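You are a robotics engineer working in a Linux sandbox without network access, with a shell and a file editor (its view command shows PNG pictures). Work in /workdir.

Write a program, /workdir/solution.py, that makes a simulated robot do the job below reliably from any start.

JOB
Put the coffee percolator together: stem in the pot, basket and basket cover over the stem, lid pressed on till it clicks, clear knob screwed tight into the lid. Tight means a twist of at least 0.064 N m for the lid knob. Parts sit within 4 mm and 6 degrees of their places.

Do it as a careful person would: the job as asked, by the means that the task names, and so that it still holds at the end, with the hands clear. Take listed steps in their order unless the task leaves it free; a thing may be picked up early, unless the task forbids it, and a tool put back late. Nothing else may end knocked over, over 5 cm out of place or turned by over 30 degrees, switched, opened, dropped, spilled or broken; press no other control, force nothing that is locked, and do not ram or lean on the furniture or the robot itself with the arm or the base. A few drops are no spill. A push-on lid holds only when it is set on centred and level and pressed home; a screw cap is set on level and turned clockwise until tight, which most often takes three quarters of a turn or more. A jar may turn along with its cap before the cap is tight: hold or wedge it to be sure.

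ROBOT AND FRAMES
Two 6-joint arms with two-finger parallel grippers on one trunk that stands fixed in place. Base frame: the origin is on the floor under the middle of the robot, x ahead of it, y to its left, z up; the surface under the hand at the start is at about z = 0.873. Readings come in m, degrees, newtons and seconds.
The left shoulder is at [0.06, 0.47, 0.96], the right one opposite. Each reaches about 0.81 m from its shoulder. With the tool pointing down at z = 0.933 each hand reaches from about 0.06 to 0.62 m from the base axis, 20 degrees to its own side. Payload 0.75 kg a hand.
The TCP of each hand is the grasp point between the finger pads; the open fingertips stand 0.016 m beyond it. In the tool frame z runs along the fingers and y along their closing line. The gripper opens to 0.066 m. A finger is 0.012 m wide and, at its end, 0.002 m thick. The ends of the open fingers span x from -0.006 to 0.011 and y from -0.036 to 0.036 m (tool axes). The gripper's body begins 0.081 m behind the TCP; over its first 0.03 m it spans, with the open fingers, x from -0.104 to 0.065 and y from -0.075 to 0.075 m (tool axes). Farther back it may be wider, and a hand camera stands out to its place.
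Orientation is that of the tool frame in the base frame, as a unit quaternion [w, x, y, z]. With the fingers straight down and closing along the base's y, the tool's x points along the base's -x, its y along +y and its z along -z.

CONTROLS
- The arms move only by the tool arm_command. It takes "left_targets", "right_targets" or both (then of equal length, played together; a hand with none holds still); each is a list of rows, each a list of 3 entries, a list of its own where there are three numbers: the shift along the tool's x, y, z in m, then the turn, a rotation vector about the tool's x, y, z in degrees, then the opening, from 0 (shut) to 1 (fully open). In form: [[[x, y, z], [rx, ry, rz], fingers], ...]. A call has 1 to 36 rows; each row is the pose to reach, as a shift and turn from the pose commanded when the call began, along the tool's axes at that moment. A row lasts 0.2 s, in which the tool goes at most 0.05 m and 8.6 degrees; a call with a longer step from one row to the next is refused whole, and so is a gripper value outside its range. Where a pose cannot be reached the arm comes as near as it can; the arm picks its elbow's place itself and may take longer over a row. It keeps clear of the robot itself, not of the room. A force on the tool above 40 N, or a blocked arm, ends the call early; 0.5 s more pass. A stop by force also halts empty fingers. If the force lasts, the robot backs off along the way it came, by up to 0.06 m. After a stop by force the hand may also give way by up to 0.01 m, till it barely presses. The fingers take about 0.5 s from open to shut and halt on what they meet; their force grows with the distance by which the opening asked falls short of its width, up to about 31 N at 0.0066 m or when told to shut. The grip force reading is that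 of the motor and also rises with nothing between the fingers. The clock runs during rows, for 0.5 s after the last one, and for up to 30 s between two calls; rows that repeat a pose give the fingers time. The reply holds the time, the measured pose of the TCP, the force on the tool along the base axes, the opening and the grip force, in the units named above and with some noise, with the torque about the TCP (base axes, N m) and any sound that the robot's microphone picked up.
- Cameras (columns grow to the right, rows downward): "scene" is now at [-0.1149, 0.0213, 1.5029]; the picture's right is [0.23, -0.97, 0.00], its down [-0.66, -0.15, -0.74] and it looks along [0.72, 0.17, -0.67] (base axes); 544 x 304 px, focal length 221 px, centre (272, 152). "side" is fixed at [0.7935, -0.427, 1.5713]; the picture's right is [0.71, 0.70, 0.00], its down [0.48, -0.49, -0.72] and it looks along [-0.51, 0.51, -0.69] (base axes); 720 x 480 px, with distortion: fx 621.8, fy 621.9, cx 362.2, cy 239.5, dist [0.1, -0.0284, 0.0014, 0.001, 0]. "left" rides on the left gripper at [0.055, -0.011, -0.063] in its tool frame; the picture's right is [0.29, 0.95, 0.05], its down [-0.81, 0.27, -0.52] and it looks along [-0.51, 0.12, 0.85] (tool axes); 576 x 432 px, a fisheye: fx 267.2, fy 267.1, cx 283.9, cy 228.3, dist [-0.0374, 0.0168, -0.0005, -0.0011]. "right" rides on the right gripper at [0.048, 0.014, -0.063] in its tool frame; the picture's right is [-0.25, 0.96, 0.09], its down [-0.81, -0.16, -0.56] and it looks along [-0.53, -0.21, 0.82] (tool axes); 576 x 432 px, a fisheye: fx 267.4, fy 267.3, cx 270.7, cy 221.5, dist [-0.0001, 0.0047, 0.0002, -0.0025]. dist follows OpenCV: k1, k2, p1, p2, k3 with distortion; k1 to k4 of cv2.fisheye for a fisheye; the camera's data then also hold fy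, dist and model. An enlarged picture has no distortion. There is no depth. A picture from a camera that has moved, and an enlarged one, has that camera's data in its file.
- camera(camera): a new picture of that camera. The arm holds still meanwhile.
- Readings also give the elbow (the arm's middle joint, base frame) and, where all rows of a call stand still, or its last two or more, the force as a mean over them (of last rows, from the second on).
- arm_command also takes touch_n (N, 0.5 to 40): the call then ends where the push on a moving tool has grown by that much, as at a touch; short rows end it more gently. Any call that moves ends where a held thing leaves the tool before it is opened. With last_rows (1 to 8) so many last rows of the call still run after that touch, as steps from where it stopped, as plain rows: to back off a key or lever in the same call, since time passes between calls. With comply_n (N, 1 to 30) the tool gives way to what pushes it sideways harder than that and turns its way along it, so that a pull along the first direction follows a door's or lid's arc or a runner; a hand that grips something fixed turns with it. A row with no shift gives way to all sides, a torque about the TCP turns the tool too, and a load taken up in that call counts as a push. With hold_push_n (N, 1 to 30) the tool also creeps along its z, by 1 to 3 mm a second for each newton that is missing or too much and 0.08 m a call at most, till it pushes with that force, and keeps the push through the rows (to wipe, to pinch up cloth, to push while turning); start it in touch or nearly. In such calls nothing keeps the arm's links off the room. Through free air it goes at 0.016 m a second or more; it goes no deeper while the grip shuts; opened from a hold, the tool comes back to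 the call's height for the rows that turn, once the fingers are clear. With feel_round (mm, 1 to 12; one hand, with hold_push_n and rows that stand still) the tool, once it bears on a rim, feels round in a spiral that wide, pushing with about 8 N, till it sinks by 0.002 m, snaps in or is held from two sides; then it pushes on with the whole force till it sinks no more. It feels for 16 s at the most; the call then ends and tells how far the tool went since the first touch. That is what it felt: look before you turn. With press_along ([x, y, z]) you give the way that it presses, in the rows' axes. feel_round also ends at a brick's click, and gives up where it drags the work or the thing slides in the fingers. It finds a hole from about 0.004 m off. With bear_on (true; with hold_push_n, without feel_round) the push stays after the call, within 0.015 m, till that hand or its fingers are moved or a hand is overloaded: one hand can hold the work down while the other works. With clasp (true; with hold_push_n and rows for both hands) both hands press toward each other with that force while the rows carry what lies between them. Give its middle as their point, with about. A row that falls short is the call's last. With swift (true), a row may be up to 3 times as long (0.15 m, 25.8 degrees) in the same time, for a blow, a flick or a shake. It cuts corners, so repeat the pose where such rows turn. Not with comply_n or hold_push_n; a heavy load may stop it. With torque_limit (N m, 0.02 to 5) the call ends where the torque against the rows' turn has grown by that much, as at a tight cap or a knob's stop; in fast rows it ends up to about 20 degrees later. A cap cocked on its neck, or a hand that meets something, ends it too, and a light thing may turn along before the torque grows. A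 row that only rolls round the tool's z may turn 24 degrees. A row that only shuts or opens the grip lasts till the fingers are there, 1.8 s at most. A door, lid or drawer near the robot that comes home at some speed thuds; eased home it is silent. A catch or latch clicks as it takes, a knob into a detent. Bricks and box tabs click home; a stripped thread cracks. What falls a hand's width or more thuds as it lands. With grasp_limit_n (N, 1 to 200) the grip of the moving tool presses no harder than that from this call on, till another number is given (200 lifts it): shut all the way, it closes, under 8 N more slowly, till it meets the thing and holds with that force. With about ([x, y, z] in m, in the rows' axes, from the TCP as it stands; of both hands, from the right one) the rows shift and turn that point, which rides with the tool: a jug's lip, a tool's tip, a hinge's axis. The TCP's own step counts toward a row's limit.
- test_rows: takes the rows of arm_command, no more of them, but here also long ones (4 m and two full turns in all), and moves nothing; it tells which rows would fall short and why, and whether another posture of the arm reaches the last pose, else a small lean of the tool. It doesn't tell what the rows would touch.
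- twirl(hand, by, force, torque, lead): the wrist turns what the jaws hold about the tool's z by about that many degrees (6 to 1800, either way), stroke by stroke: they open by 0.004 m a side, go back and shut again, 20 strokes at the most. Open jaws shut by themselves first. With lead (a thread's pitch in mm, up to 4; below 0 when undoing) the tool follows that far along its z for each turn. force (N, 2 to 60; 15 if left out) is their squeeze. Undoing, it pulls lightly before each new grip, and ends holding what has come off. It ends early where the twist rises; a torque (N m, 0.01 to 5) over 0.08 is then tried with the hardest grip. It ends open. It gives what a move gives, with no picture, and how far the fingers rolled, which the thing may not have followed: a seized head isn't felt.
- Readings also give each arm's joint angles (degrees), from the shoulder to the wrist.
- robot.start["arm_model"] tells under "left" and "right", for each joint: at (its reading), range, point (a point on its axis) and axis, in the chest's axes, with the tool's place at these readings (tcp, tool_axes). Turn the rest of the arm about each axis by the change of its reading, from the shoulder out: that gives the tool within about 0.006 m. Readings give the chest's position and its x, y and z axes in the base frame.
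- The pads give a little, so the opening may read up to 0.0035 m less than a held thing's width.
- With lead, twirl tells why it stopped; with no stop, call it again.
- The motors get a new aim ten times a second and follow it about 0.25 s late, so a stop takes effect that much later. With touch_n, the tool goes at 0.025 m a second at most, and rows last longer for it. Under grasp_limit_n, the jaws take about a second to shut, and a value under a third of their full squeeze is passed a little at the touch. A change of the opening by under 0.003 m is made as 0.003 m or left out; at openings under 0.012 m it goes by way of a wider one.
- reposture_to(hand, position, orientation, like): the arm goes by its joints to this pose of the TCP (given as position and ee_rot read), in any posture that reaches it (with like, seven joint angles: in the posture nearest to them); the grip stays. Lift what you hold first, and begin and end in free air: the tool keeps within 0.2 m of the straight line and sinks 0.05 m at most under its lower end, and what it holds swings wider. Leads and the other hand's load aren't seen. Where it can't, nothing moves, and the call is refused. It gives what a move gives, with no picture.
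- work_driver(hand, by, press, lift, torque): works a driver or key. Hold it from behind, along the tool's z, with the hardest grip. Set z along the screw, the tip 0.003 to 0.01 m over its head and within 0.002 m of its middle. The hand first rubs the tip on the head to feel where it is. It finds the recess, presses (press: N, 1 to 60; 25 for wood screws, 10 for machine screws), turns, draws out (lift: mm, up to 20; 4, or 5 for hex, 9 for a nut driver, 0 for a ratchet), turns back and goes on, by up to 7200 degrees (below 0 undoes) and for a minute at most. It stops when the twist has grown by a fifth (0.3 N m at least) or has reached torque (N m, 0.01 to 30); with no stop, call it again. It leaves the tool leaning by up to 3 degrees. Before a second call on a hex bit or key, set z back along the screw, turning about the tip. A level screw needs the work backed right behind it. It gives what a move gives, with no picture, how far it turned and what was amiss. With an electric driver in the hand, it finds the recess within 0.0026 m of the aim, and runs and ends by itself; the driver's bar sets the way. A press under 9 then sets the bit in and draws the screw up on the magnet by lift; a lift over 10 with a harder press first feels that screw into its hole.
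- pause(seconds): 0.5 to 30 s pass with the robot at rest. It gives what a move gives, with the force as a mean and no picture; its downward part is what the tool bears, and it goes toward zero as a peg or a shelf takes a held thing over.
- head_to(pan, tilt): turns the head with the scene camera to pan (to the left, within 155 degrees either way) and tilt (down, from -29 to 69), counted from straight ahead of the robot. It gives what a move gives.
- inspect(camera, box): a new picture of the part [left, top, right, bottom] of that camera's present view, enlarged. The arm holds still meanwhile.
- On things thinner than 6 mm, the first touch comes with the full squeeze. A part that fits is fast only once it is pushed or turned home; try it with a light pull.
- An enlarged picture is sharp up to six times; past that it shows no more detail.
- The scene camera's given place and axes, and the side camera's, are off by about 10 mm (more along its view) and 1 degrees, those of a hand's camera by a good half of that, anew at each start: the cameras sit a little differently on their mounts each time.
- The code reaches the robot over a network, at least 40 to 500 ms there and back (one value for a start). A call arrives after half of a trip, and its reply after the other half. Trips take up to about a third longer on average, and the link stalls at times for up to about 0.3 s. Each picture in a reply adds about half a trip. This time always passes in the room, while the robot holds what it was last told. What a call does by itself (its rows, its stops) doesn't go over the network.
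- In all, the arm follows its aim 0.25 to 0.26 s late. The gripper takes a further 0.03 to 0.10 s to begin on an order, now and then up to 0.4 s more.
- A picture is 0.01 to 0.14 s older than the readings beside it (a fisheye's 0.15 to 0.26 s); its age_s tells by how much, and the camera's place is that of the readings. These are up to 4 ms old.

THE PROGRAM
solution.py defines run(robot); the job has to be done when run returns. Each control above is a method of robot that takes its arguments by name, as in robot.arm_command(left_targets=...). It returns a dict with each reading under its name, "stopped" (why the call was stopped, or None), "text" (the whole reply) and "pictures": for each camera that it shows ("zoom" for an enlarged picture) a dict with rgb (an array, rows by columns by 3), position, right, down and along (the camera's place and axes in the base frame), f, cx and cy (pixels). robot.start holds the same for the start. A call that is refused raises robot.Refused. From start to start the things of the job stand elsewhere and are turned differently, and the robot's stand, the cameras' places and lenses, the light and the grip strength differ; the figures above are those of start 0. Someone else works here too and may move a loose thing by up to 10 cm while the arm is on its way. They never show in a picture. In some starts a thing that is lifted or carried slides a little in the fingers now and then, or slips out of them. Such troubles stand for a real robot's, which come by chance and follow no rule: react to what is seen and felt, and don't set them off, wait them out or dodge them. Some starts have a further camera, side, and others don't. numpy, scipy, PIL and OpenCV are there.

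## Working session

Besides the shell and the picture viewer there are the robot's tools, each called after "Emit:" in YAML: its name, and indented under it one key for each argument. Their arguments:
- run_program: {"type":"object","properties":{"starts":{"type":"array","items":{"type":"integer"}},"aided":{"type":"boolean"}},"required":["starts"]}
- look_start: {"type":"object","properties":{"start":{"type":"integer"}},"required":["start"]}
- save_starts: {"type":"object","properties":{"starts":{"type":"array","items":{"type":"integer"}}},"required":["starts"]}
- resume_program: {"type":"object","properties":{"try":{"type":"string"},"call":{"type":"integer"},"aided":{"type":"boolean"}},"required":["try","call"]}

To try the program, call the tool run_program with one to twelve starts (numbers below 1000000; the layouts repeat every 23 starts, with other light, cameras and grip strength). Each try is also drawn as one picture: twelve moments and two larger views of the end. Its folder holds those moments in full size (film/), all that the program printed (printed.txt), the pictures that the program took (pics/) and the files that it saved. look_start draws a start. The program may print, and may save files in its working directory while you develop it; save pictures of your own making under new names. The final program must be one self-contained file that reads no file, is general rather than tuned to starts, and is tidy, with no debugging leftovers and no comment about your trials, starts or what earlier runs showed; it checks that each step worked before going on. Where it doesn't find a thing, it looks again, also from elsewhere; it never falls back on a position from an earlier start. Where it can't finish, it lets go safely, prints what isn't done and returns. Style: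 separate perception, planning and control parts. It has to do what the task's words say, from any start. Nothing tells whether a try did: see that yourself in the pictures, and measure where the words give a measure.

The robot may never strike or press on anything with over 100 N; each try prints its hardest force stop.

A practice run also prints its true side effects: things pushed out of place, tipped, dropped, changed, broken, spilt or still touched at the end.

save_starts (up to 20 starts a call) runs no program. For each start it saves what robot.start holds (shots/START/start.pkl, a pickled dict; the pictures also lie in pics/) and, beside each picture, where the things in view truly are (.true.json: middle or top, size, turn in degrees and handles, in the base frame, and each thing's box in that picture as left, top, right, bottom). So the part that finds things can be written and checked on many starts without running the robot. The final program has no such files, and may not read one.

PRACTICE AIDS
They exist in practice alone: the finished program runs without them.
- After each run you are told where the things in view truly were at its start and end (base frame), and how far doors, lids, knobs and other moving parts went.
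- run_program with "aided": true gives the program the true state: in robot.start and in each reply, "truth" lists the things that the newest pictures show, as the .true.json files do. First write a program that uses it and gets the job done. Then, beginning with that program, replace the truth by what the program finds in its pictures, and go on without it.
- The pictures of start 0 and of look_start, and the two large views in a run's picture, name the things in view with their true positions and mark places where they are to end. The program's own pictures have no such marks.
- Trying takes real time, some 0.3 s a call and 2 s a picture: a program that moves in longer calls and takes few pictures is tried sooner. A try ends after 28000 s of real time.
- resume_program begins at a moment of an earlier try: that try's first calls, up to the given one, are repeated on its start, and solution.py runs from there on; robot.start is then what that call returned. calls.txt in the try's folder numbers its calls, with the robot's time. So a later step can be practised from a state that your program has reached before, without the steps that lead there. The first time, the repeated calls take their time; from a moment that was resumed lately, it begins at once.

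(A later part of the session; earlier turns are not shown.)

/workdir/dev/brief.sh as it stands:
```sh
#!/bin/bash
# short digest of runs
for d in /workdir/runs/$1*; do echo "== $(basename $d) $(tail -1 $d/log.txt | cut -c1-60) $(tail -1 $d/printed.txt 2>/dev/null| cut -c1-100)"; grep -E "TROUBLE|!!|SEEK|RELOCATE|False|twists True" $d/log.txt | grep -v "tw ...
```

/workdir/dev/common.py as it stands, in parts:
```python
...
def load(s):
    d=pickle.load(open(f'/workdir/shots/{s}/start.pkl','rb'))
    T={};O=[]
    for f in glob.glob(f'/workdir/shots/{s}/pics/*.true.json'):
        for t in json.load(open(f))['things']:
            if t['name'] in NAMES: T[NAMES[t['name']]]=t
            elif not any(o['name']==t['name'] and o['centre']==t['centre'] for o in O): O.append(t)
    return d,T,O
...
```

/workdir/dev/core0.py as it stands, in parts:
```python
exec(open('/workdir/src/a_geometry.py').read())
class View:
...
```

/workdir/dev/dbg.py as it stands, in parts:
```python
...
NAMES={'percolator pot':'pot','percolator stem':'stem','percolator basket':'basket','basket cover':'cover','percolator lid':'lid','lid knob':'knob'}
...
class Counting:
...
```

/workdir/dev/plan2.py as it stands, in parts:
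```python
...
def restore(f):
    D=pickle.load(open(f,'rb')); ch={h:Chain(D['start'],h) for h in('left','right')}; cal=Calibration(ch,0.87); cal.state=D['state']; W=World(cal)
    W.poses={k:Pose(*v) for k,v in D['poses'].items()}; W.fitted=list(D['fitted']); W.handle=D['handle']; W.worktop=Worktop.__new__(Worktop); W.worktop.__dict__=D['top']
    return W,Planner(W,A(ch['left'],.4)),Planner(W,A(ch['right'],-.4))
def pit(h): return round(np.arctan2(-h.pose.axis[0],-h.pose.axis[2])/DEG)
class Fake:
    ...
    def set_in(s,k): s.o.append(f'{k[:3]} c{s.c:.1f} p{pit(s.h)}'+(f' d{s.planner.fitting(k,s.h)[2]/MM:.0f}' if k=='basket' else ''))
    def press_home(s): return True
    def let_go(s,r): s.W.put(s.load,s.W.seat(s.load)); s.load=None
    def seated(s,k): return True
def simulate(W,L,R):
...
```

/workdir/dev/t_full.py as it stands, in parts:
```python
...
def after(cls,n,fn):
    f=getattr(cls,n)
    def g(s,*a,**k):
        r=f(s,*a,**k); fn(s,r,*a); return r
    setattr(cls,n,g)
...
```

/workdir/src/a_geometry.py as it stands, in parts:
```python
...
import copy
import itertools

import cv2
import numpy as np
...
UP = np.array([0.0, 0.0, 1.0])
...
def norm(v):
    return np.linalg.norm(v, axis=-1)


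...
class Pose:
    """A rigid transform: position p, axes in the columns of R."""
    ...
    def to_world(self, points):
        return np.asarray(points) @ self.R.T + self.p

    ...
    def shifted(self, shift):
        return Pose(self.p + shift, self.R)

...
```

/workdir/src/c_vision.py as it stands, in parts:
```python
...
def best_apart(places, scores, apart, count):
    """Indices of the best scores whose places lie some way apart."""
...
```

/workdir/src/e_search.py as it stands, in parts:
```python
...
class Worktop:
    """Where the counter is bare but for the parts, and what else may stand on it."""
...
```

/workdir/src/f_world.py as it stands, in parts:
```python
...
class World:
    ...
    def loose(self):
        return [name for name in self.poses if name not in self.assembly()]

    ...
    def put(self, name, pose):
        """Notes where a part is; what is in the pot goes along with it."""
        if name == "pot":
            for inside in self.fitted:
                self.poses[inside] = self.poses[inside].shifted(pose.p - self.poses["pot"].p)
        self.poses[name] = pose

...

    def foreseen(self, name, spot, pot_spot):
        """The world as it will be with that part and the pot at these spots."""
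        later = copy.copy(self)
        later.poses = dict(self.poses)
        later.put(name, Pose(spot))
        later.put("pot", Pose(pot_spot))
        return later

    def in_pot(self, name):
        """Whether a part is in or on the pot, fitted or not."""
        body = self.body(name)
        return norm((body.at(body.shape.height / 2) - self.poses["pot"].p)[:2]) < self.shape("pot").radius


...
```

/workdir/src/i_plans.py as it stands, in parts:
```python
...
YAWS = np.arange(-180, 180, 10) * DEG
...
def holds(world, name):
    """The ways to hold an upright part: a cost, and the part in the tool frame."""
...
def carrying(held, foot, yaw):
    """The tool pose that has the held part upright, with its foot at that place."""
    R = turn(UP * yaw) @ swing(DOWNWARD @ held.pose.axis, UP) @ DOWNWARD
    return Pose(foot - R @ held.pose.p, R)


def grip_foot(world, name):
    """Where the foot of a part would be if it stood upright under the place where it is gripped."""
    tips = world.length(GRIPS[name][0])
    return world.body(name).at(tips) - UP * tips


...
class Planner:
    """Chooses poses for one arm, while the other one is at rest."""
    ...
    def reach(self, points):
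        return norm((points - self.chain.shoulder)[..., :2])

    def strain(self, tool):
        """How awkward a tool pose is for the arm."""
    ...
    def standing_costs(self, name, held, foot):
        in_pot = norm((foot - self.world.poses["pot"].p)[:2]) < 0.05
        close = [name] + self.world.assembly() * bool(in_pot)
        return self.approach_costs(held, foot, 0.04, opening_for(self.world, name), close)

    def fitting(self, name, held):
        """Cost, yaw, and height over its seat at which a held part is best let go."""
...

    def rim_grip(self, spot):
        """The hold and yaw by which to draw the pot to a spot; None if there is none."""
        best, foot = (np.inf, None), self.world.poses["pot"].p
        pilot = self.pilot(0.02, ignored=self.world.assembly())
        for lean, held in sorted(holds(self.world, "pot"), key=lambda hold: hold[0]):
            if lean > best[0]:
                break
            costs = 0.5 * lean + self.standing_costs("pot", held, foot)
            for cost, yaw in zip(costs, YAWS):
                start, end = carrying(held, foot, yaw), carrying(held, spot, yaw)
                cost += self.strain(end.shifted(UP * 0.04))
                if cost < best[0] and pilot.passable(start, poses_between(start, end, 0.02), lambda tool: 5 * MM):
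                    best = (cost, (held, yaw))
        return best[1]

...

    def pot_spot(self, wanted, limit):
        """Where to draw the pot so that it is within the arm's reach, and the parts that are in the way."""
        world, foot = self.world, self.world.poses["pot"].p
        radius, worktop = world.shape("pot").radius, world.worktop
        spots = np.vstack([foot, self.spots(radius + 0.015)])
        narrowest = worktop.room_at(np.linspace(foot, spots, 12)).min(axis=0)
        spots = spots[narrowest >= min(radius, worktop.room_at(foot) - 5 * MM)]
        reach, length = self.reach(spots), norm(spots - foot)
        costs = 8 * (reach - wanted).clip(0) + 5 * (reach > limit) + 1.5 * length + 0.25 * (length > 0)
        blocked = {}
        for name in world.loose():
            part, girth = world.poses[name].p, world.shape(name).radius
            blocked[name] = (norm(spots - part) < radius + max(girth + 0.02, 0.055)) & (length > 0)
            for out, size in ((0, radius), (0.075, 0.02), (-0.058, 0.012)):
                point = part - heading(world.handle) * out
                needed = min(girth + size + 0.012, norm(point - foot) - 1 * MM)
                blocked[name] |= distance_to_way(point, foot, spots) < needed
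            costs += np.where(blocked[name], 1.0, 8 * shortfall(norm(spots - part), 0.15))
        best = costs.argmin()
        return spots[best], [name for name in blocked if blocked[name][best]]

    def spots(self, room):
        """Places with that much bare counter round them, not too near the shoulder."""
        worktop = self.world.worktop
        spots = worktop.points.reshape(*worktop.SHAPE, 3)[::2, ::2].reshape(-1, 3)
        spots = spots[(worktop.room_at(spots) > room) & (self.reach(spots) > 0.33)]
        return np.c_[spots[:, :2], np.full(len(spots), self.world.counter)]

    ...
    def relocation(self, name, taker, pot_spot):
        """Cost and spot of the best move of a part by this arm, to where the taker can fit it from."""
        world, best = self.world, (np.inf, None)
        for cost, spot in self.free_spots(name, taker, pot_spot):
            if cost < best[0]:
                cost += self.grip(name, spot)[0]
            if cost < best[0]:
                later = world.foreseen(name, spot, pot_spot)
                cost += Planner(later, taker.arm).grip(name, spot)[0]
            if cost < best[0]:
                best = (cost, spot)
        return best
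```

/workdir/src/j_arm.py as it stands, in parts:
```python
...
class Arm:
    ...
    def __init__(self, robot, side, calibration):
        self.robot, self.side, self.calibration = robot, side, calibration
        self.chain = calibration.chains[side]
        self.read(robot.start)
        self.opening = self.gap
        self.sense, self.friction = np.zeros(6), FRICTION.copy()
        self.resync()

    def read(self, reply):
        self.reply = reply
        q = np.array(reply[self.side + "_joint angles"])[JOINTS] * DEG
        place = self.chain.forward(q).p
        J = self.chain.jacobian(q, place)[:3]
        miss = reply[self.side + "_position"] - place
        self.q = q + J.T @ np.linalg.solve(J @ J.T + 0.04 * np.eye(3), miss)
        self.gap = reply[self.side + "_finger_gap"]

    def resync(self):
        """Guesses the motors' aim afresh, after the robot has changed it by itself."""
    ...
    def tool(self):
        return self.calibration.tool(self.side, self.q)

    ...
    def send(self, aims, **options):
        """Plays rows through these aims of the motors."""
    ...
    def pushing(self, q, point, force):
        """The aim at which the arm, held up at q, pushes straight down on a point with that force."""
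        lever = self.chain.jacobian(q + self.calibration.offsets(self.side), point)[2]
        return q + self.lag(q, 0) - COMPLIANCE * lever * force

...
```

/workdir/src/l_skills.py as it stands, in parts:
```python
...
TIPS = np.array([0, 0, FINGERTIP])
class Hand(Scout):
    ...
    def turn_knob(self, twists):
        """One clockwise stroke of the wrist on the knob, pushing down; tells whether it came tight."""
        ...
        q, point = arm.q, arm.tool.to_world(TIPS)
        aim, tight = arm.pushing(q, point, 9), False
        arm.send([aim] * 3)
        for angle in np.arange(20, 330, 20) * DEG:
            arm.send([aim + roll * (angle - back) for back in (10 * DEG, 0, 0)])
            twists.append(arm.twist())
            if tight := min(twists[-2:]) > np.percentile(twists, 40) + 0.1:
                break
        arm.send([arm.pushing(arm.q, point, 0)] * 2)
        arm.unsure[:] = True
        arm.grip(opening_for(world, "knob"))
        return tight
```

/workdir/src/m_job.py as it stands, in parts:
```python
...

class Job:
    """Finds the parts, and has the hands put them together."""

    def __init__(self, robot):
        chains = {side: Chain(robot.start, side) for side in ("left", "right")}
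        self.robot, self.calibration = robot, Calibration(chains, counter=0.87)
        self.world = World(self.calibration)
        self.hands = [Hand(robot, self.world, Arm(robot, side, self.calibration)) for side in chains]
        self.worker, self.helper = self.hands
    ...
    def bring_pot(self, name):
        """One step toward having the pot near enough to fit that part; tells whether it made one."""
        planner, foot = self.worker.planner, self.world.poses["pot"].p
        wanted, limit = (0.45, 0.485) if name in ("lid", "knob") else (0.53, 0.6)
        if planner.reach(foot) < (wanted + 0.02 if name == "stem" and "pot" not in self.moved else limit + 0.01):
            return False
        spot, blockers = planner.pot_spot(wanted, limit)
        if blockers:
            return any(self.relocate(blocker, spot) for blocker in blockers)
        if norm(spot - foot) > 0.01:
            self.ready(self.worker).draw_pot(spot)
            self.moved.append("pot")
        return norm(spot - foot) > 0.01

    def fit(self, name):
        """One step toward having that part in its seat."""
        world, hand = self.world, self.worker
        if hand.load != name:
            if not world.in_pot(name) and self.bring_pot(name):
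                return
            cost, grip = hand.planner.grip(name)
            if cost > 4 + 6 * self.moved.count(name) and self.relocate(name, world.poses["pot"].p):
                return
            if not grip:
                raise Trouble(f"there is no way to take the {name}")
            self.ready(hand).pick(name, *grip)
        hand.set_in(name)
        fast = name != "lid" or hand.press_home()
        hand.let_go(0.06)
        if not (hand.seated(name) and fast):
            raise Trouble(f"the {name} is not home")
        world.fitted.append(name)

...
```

```bash
cd /workdir && dev/brief.sh 027
```

```text
== 027_start0 [279 564s] END 
[29 70s] SEEK  knob
[51 121s] TROUBLE the stem is not where it was expected
[53 125s] SEEK  stem
[83 180s] RELOCATE  basket [531.2 149.7 874.9]
[200 422s] !! snap None
[242 494s] !! pop None
[243 496s] !! snap None
[277 558s]   twists True 26 [7, 10, 9, 6, 10, 8, 13, 7, 10, 13, 8, 8, 10, 16, 23, 28]
== 027_start10 [275 538s] END 
[28 57s] SEEK  knob
[126 243s] RELOCATE  lid [404.3 181.3 861. ]
[178 368s] !! snap None
[273 531s]   twists True 33 [4, 6, 9, 14, 9, 7, 10, 7, 10, 11, 10, 6, 6, 16, 24, 27]
== 027_start2 [323 622s] END 
[36 78s] SEEK  knob
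[43 95s] RELOCATE  cover [524.  220.  861.2]
[104 224s] RELOCATE  basket [521.1 218.6 862.4]
[184 385s] TROUBLE the pot is not where it was expected
[184 385s] SEEK  pot
[247 490s] !! snap None
[321 616s]   twists True 26 [11, 14, 11, 14, 10, 12, 12, 10, 10, 7, 8, 8, 12, 16, 23, 28]
== 027_start20 [313 642s] END 
[32 61s] SEEK  knob
[52 139s] RELOCATE  cover [428.   44.  869.4]
[177 377s] RELOCATE  lid [443.9 198.4 869.6]
[214 459s] !! snap None
[218 465s] RELOCATE  knob [444.  198.8 869.7]
[311 634s]   twists True 30 [9, 7, 9, 10, 10, 7, 12, 11, 11, 8, 13, 11, 10, 16, 30, 30]
== 027_start3 [299 572s] END 
[34 64s] SEEK  knob
[36 74s] RELOCATE  lid [540.  204.  863.8]
[38 86s] TROUBLE the lid is not where it was expected
[40 90s] SEEK  lid
[42 95s] RELOCATE  lid [540.  204.  863.8]
[97 204s] RELOCATE  basket [538.  208.3 863.8]
[224 447s] !! snap None
[297 565s]   twists True 24 [9, 9, 10, 11, 10, 12, 12, 10, 8, 11, 7, 5, 6, 18, 31, 29]
== 027_start5 [262 529s] END Not done: there is no way to take the knob
[32 80s] SEEK  knob
[39 99s] RELOCATE  basket [572.  196.  870.6]
[74 166s] TROUBLE the stem is not where it was expected
[76 170s] SEEK  stem
[165 326s] RELOCATE  lid [450.9 252.4 870.7]
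[209 416s] !! None stopped in row 4 (left hand): the held thing left the tool; the commanded pose is now the measured one
[209 416s] TROUBLE the left arm was stopped: stopped in row 4 (left hand): the held thing left the tool; the commanded pose is now
[211 419s] SEEK  lid
[224 448s] !! None stopped in row 4 (left hand): the held thing left the tool; the commanded pose is now the measured one
[224 448s] TROUBLE the left arm was stopped: stopped in row 4 (left hand): the held thing left the tool; the commanded pose is now
[226 452s] SEEK  lid
[250 500s] !! snap None
[254 505s] RELOCATE  knob [450.7 252.8 870.6]
[254 505s] TROUBLE there is no way to take the knob
```

```bash
cd /workdir && sed -n '/PRESS_HOME/,$p' runs/027_start0/log.txt | cut -c1-130 | grep -v "settle"; grep -E "find knob" runs/027_start5/log.txt; cd dev; cat > /tmp/d.py <<'E'
import sys; sys.path.insert(0,'/workdir/dev')
from plan2 import *
W,L,R=restore(sorted(glob.glob('/workdir/runs/027_start5/state_c*'))[-1]); f=W.poses['knob'].p; print(f,L.reach(f)); C=W.worktop.clutter; d=norm(C[:,:2]-f[:2]); print(C[np.argsort(d)[:4]])
for c,h in holds(W,'knob'):
    if abs(pit(h))>30: print(pit(h),round(L.standing_costs('knob',h,f).min(),1),round(min(L.strain(carrying(h,f,y).shifted(UP*.04)) for y in YAWS),1),round(L.fitting('knob',h)[0],1),end=' | ')
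E
python3 /tmp/d.py
```

```text
[197 418s] PRESS_HOME left
[200 422s] !! snap None
[201 424s] LET_GO left 0.06
[203 428s] SEATED left lid
[204 428s]   v52 lid sc 0.85 sh 1.00 lk 1.51 r8 d [-0.4  0.2  0.2] tilt [-0.3 -0. ]
[204 428s]   seated lid True
[204 428s] TAKE left knob -1.2217304763960306
[206 434s]   v53 knob sc 0.64 sh 1.00 lk 1.66 r15 d [ 0.7 -0.6 -0.5] tilt [-0.5 -0.2]
[213 446s]   took gap 29.4 pitch 5 q [59.5 37.7 64.2 -0.9 72.3 -9.4]
[215 447s]   v54 knob sc 0.50 sh 0.86 lk 1.52 r8 d [ 0.  -0.3  0.1] tilt [-0.3 -0.5]
[215 447s] SET_IN left knob
[217 453s]   v55 lid sc 0.88 sh 1.00 lk 1.53 r15 d [-0.2  0.1  0.3] tilt [-0.3 -0. ]
[218 453s]   v56 lid sc 0.87 sh 1.00 lk 1.54 r5 d [-0.1  0.   0.2] tilt [-0.3 -0. ]
[218 453s]   aim [ -0.2  -0.  160. ] potz 0.4
[220 456s]   v57 knob sc 0.50 sh 0.86 lk 0.00 r8 d [ 0.2 -0.1 -0.6] tilt [0.3 0.4]
[228 470s]   lower True miss [ 0.2 -0.6  0.3] depth 2.9 q [43.  13.7 72.4 -1.2 87.8 -5.7]
[228 470s] LET_GO left 0.06
[230 474s] SEATED left knob
[231 474s]   v58 lid sc 0.83 sh 1.00 lk 1.48 r15 d [-0.5  1.4  0.1] tilt [-0.3 -0. ]
[232 474s]   v59 knob sc 0.56 sh 1.00 lk 0.00 r8 d [-0.  -0.1  0.1] tilt [ 0.5 -0.3]
[232 474s]   seated knob True
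[232 474s] TURN_KNOB left
[234 482s]   v60 lid sc 0.78 sh 0.97 lk 1.40 r10 d [-0.4  0.6  0.1] tilt [ 0.3 -0.2]
[242 494s] !! pop None
[243 496s] !! snap None
[257 515s]   twists False 16 [8, 10, 6, 9, 12, 7, 9, 10, 6, 11, 7, 10, 9, 6, 10, 8]
[257 515s] TURN_KNOB left
[261 535s]   v61 lid sc 0.78 sh 0.89 lk 1.38 r10 d [-1.2  1.2 -0.1] tilt [ 0.3 -0.3]
[277 558s]   twists True 26 [7, 10, 9, 6, 10, 8, 13, 7, 10, 13, 8, 8, 10, 16, 23, 28]
[279 564s] END
[32 80s]   v11 find knob scene rests 1 None
[37 89s]   v12 find knob scene rests 1 None
[39 99s]   v13 find knob left rests 1 lk 1.31 [692.3 127.5 868.5] 1.00
[0.691 0.128 0.871] 0.7173316459420543
[[0.764 0.108 0.    0.012 0.911]
 [0.78  0.124 0.    0.012 0.881]
 [0.78  0.108 0.    0.012 0.971]
 [0.684 0.22  0.    0.012 0.981]]
-50 inf 0.5 0.1 | -45 inf 1.3 0.1 | -40 inf 3.4 0.1 | -35 inf inf 0.1 | 35 inf inf 0.0 | 40 inf 3.4 0.0 | 45 inf 1.2 0.1 | 50 inf 0.5 0.1 | 
```

```bash
cd /workdir && python3 - <<'E'
s=open('src/i_plans.py').read()
s=s.replace('''    def pot_spot(self, wanted, limit):
        """Where to draw the pot so that it is within the arm's reach, and the parts that are in the way."""''','''    def pot_spots(self, wanted, limit):
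        """Good places to draw the pot to, or leave it at: their costs, and the parts that are in the way."""''')
s=s.replace('''        best = costs.argmin()
        return spots[best], [name for name in blocked if blocked[name][best]]
''','''        return [(costs[i], spots[i], [name for name in blocked if blocked[name][i]])
                for i in best_apart(spots, -costs, 0.04, 8) + [0]]
''')
s=s.replace('''    def rim_grip(''','''    def gets_at(self, name):
        """Whether the arm can take a part where it is."""
        return any(self.standing_costs(name, held, grip_foot(self.world, name)).min() < 5
                   for _, held in sorted(holds(self.world, name), key=lambda hold: -hold[0]))

    def rim_grip(''')
s=s.replace("later = world.foreseen(name, spot, pot_spot)","later = world.foreseen({name: spot, \"pot\": pot_spot})")
s+='''

def plan_pot_move(planners, wanted, limit):
    """Where the first arm is to draw the pot, and the parts that have to be moved before."""
    world = planners[0].world

    def stranded(state):
        return {name for name in state.loose()
                if not any(Planner(state, planner.arm).gets_at(name) for planner in planners)}

    stuck, best = stranded(world), (np.inf, world.poses["pot"].p, [])
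    for cost, spot, blockers in planners[0].pot_spots(wanted, limit):
        if cost < best[0] and (norm(spot - world.poses["pot"].p) == 0 or planners[0].rim_grip(spot)):
            cut_off = stranded(world.foreseen({"pot": spot})) - set(blockers)
            cost += len(cut_off) + 10 * len(cut_off & stuck) + 100 * len(stuck & set(blockers))
            if cost < best[0]:
                best = (cost, spot, blockers + sorted(cut_off - stuck))
    return best[1:]
'''
open('src/i_plans.py','w').write(s)
s=open('src/f_world.py').read()
old=s[s.index("    def foreseen("):s.index("    def in_pot(")]
s=s.replace(old,'''    def foreseen(self, spots):
        """The world as it will be with some parts at other spots."""
        later = copy.copy(self)
        later.poses = dict(self.poses)
        for name, spot in spots.items():
            later.put(name, Pose(spot))
        return later

''')
open('src/f_world.py','w').write(s)
s=open('src/m_job.py').read()
s=s.replace("spot, blockers = planner.pot_spot(wanted, limit)","spot, blockers = plan_pot_move([hand.planner for hand in self.hands], wanted, limit)")
open('src/m_job.py','w').write(s)
E
cat > dev/resume.py <<'E'
def restored(robot,f):
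    D=pickle.load(open(f,'rb')); robot.start={**D['start'],**{k:v for k,v in robot.start.items() if k!='pictures'},'pictures':{}}
    r=robot.pause(seconds=0.5); robot.start.update({k:v for k,v in r.items() if k!='pictures'}); CALLS[0]=D['calls']+1
    J=Job(Counting(robot)); c,W=J.calibration,J.world; c.state,c.covariance=D['state'].copy(),D['cov']
    c.prior=c.state.copy(); c.SPREAD=np.where(np.diag(D['cov'])**.5<0.98*c.SPREAD,0.02*c.SPREAD,c.SPREAD)
    W.poses={k:Pose(*v) for k,v in D['poses'].items()}; W.fitted=list(D['fitted']); W.handle=D['handle']; W.worktop=Worktop.__new__(Worktop); W.worktop.__dict__=D['top']
    for h,k in zip(J.hands,D['calibrated']): h.calibrated=k
    J.survey=lambda:None
    return J
def truth(robot,cam='scene'): return {NAMES[t['name']]:(t['centre'],t['tilt'],t['yaw']) for t in robot.camera(camera=cam)['truth'] if t['name'] in NAMES}
E
cat > dev/t_pop.py <<'E'
def run(robot):
    J=restored(robot,'/workdir/runs/027_start0/state_c232.pkl'); a=J.worker.arm; n=[0]
    def rep(s,r,*x):
        if s.opening==0 and n[0]<14: n[0]+=1; r=s.reply; t=truth(robot,'left'); print(r['left_contact_force'],r['left_wrist_torque'],s.gap,r.get('heard'),t['pot'][1:],t['lid'][1:],t['knob'])
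    after(Arm,'send',rep); J.worker.turn_knob([])
E
dev/mk.sh dev/dbg.py dev/t_full.py dev/resume.py dev/t_pop.py; cd dev; python3 - <<'E'
from plan2 import *
import glob
f=sorted(glob.glob('/workdir/runs/027_start5/state_c*'))[1]; t=time.time(); print(simulate(*restore(f)),time.time()-t)
E
```

```text
2179 solution.py
[pot 0.63>0.66 p40] [L lid p-40 >0.60,0.14] [pot 0.66>0.55 p40] ste c0.8 p35 bas c0.9 p20 d0 cov c0.8 p20 [pot 0.55>0.45 p15] lid c0.9 p30 [L knob p45 >0.37,0.02] kno c0.3 p15 37.96150469779968
```

Emit:
resume_program:
  try: "027_start0"
  call: 232
  aided: true

```text
start 0: the program ran to its end; ended at 521 s after 42 calls; force stops 0; side effects: the hand isn't clear of perc knob; picture: runs/028_start0/film.png
truly, at the start (base frame, m): percolator pot middle [0.541, 0.065, 0.941], turned -45.0 degrees; percolator stem middle [0.358, 0.275, 0.945], turned -163.0 degrees; percolator basket middle [0.449, -0.141, 0.896], turned 26.0 degrees; basket cover middle [0.395, 0.148, 0.883], turned -98.0 degrees; percolator lid middle [0.489, 0.288, 0.89], turned -48.0 degrees; lid knob middle [0.339, 0.007, 0.888], turned 55.0 degrees; tea bag middle [0.582, -0.167, 0.877]; tea strainer middle [0.342, -0.152, 0.735], turned -86.0 degrees; tea bag middle [0.572, -0.231, 0.877]; wooden spoon middle [0.343, 0.15, 0.72], turned -94.0 degrees; dial middle [0.667, 0.213, 0.921], turned to 0.0 degrees (shut 0.0, open 355.0); utensil drawer middle [0.419, 0.024, 0.744], slid to 0.0425 (shut 0.0, open 0.36); kitchen timer middle [0.667, 0.213, 0.891], turned -82.0 degrees
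truly, at the end (base frame, m): percolator pot middle [0.399, 0.162, 0.941], turned -45.0 degrees; percolator stem middle [0.388, 0.171, 0.949], turned -148.0 degrees; percolator basket middle [0.388, 0.171, 0.963], turned 79.0 degrees; basket cover middle [0.388, 0.172, 0.991], turned -100.0 degrees; percolator lid middle [0.39, 0.171, 1.018], turned -67.0 degrees; lid knob middle [0.39, 0.171, 1.043], turned 118.0 degrees; dial middle [0.667, 0.213, 0.921], turned to 0.0 degrees (shut 0.0, open 355.0); kitchen timer middle [0.667, 0.213, 0.891], turned -82.0 degrees; wooden spoon middle [0.343, 0.15, 0.72], turned -94.0 degrees; utensil drawer middle [0.419, 0.024, 0.744], slid to 0.0425 (shut 0.0, open 0.36); salt shaker middle [0.729, 0.152, 0.917], turned -93.0 degrees; enamel mug middle [0.551, -0.372, 0.912], turned 152.0 degrees; pepper shaker middle [0.747, 0.244, 0.917], turned -96.0 degrees; dish brush middle [0.694, 0.301, 0.892], turned 1.0 degrees; cereal bowl middle [0.749, 0.018, 0.909], turned -66.0 degrees; enamel mug middle [0.599, -0.527, 0.912], turned -112.0 degrees
truly, parts that move: dial turns from 0 (shut) to 355 (open) degrees: 0 at the start, 0 to 0 on the way, 0 at the end; utensil drawer slides from 0 (shut) to 360 (open) mm: 42.5 at the start, 42.5 to 42.5 on the way, 42.5 at the end
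[7.5, -8.3, 3.6] [-0.05, 0.2, -0.08] 0.0288 None (0, -45.0) (0, -67.0) ([0.39, 0.171, 1.046], 0, 76.0)
[7.3, -6.9, 3.5] [-0.04, 0.18, -0.07] 0.0288 None (0, -45.0) (0, -67.0) ([0.39, 0.171, 1.046], 0, 76.0)
[0.0, 0.1, 10.1] [-0.18, 0.24, -0.02] 0.0288 None (0, -45.0) (0, -67.0) ([0.39, 0.171, 1.046], 0, 76.0)
[1.0, -2.2, 11.6] [-0.15, 0.31, 0.12] 0.0288 None (0, -45.0) (0, -67.0) ([0.39, 0.171, 1.046], 0, 56.0)
[-1.1, 1.4, 8.9] [-0.02, 0.17, 0.09] 0.0288 None (0, -45.0) (0, -67.0) ([0.39, 0.171, 1.045], 0, 36.0)
[2.4, -1.3, 9.7] [0.05, 0.27, 0.09] 0.0288 None (0, -45.0) (0, -67.0) ([0.39, 0.171, 1.045], 0, 16.0)
[1.4, -0.8, 10.7] [0.04, 0.25, 0.09] 0.0288 None (0, -45.0) (0, -67.0) ([0.39, 0.171, 1.045], 0, -4.0)
[-0.5, 0.2, 7.2] [0.02, 0.11, 0.09] 0.0288 None (0, -45.0) (0, -67.0) ([0.39, 0.171, 1.045], 0, -23.0)
[1.2, -2.4, 6.7] [0.13, 0.06, 0.11] 0.0288 None (0, -45.0) (0, -67.0) ([0.39, 0.171, 1.045], 0, -43.0)
[4.9, -5.7, 12.4] [0.12, 0.23, 0.1] 0.0288 None (0, -45.0) (0, -67.0) ([0.39, 0.171, 1.045], 0, -63.0)
[-3.4, 2.0, 3.6] [-0.24, -0.15, 0.08] 0.0288 None (0, -45.0) (0, -67.0) ([0.39, 0.171, 1.044], 0, -83.0)
[0.4, -0.7, 7.0] [-0.14, -0.01, 0.06] 0.0287 None (0, -45.0) (0, -67.0) ([0.39, 0.171, 1.044], 0, -103.0)
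[1.7, -2.4, 10.4] [-0.1, 0.21, 0.09] 0.0287 None (0, -45.0) (0, -67.0) ([0.39, 0.171, 1.044], 0, -123.0)
[2.3, -2.9, 10.8] [-0.01, 0.2, 0.11] 0.0287 None (0, -45.0) (0, -67.0) ([0.39, 0.171, 1.044], 0, -143.0)
```

```bash
cd /workdir && python3 - <<'E'
s=open('src/i_plans.py').read()
old=s[s.index("def plan_pot_move("):]
s=s.replace(old,'''def plan_pot_move(planners, names, wanted, limit):
    """Where the first arm is to draw the pot to fit these parts, and what has to be moved before."""
    world = planners[0].world

    def stranded(state, parts):
        return {name for name in set(parts) & set(state.loose())
                if not any(Planner(state, planner.arm).gets_at(name) for planner in planners)}

    stuck, best = stranded(world, world.loose()), (np.inf, world.poses["pot"].p, [])
    for cost, spot, blockers in planners[0].pot_spots(wanted, limit):
        if cost < best[0] and (norm(spot - world.poses["pot"].p) == 0 or planners[0].rim_grip(spot)):
            cut_off = stranded(world.foreseen({"pot": spot}), names) - set(blockers)
            cost += len(cut_off) + 3 * len(cut_off & stuck) + 100 * len(stuck & set(blockers))
            if cost < best[0]:
                best = (cost, spot, blockers + sorted(cut_off - stuck))
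    return best[1:]
''')
open('src/i_plans.py','w').write(s)
s=open('src/m_job.py').read()
s=s.replace('''        wanted, limit = (0.45, 0.485) if name in ("lid", "knob") else (0.53, 0.6)
''','''        names, wanted, limit = next(stage for stage in STAGES if name in stage[0])
''').replace("self.hands], wanted, limit)","self.hands], names, wanted, limit)")
s=s.replace('''class Job:''','''# The parts of each stage, and how far from the shoulder the pot should, and may, stand for them.
STAGES = [(("stem", "basket", "cover"), 0.53, 0.6), (("lid", "knob"), 0.45, 0.485)]


class Job:''')
open('src/m_job.py','w').write(s)
s=open('src/j_arm.py').read()
s=s.replace("        self.read(robot.start)\n","        self.sounds = []\n        self.read(robot.start)\n")
s=s.replace('''        self.gap = reply[self.side + "_finger_gap"]
''','''        self.gap = reply[self.side + "_finger_gap"]
        self.sounds += re.findall(r"[a-z]+", str(reply.get("heard") or ""))
''')
open('src/j_arm.py','w').write(s)
s=open('src/a_geometry.py').read().replace('import itertools\n','import itertools\nimport re\n',1)
open('src/a_geometry.py','w').write(s)
s=open('src/l_skills.py').read()
old=s[s.index("    def press_home("):s.index("    def seated(")]
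s=s.replace(old,'''    def lid_clicked(self):
        """Whether the lid has been heard to click home, and not to pop off since."""
        sounds = [sound for sound in self.arm.sounds if sound in ("snap", "click", "pop")]
        return bool(sounds) and sounds[-1] != "pop"

    def press_home(self):
        """Pushes down what the fingers hold, ever harder, till the lid clicks."""
        arm, q, point = self.arm, self.arm.q, self.arm.tool.to_world(TIPS)
        for force in (6, 12, 16, 19, 22, 25, 28, 31):
            arm.send([arm.pushing(q, point, force)] * 4)
            if self.lid_clicked():
                break
        self.ease_off(force)

    def ease_off(self, force):
        arm = self.arm
        arm.send([arm.pushing(arm.q, arm.tool.to_world(TIPS), share * force) for share in (0.6, 0.3, 0, 0)])
        arm.unsure[:] = True

''')
s=s.replace('''        arm.send([arm.pushing(arm.q, point, 0)] * 2)
        arm.unsure[:] = True
''','''        self.ease_off(9)
        if not self.lid_clicked():
            self.press_home()
''')
open('src/l_skills.py','w').write(s)
s=open('src/m_job.py').read()
s=s.replace('''        fast = name != "lid" or hand.press_home()
        hand.let_go(0.06)
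        if not (hand.seated(name) and fast):''','''        if name == "lid":
            hand.press_home()
        hand.let_go(0.06)
        if not hand.seated(name) or (name == "lid" and not hand.lid_clicked()):''')
open('src/m_job.py','w').write(s)
E
dev/mk.sh dev/dbg.py dev/t_full.py; cd dev; python3 plan2.py 027_start5; python3 - <<'E'
from plan2 import *
f=sorted(glob.glob('/workdir/runs/027_start5/state_c*'))[1]; t=time.time(); print(simulate(*restore(f)),time.time()-t)
E
```

```text
2175 solution.pyTraceback (most recent call last):
  File "/workdir/dev/plan2.py", line 36, in <module>
    t=time.time(); print(f.split('/')[-2][4:],simulate(*restore(f)),round(time.time()-t))
                                              ~~~~~~~~^^^^^^^^^^^^^
  File "/workdir/dev/plan2.py", line 29, in simulate
    try: J.fit(k)
         ~~~~~^^^
  File "/workdir/src/m_job.py", line 142, in fit
    if not hand.seated(name) or (name == "lid" and not hand.lid_clicked()):
                                                       ^^^^^^^^^^^^^^^^
AttributeError: 'Fake' object has no attribute 'lid_clicked'
Traceback (most recent call last):
  File "<stdin>", line 2, in <module>
  File "/workdir/dev/plan2.py", line 29, in simulate
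    try: J.fit(k)
         ~~~~~^^^
  File "/workdir/src/m_job.py", line 142, in fit
    if not hand.seated(name) or (name == "lid" and not hand.lid_clicked()):
                                                       ^^^^^^^^^^^^^^^^
AttributeError: 'Fake' object has no attribute 'lid_clicked'
```

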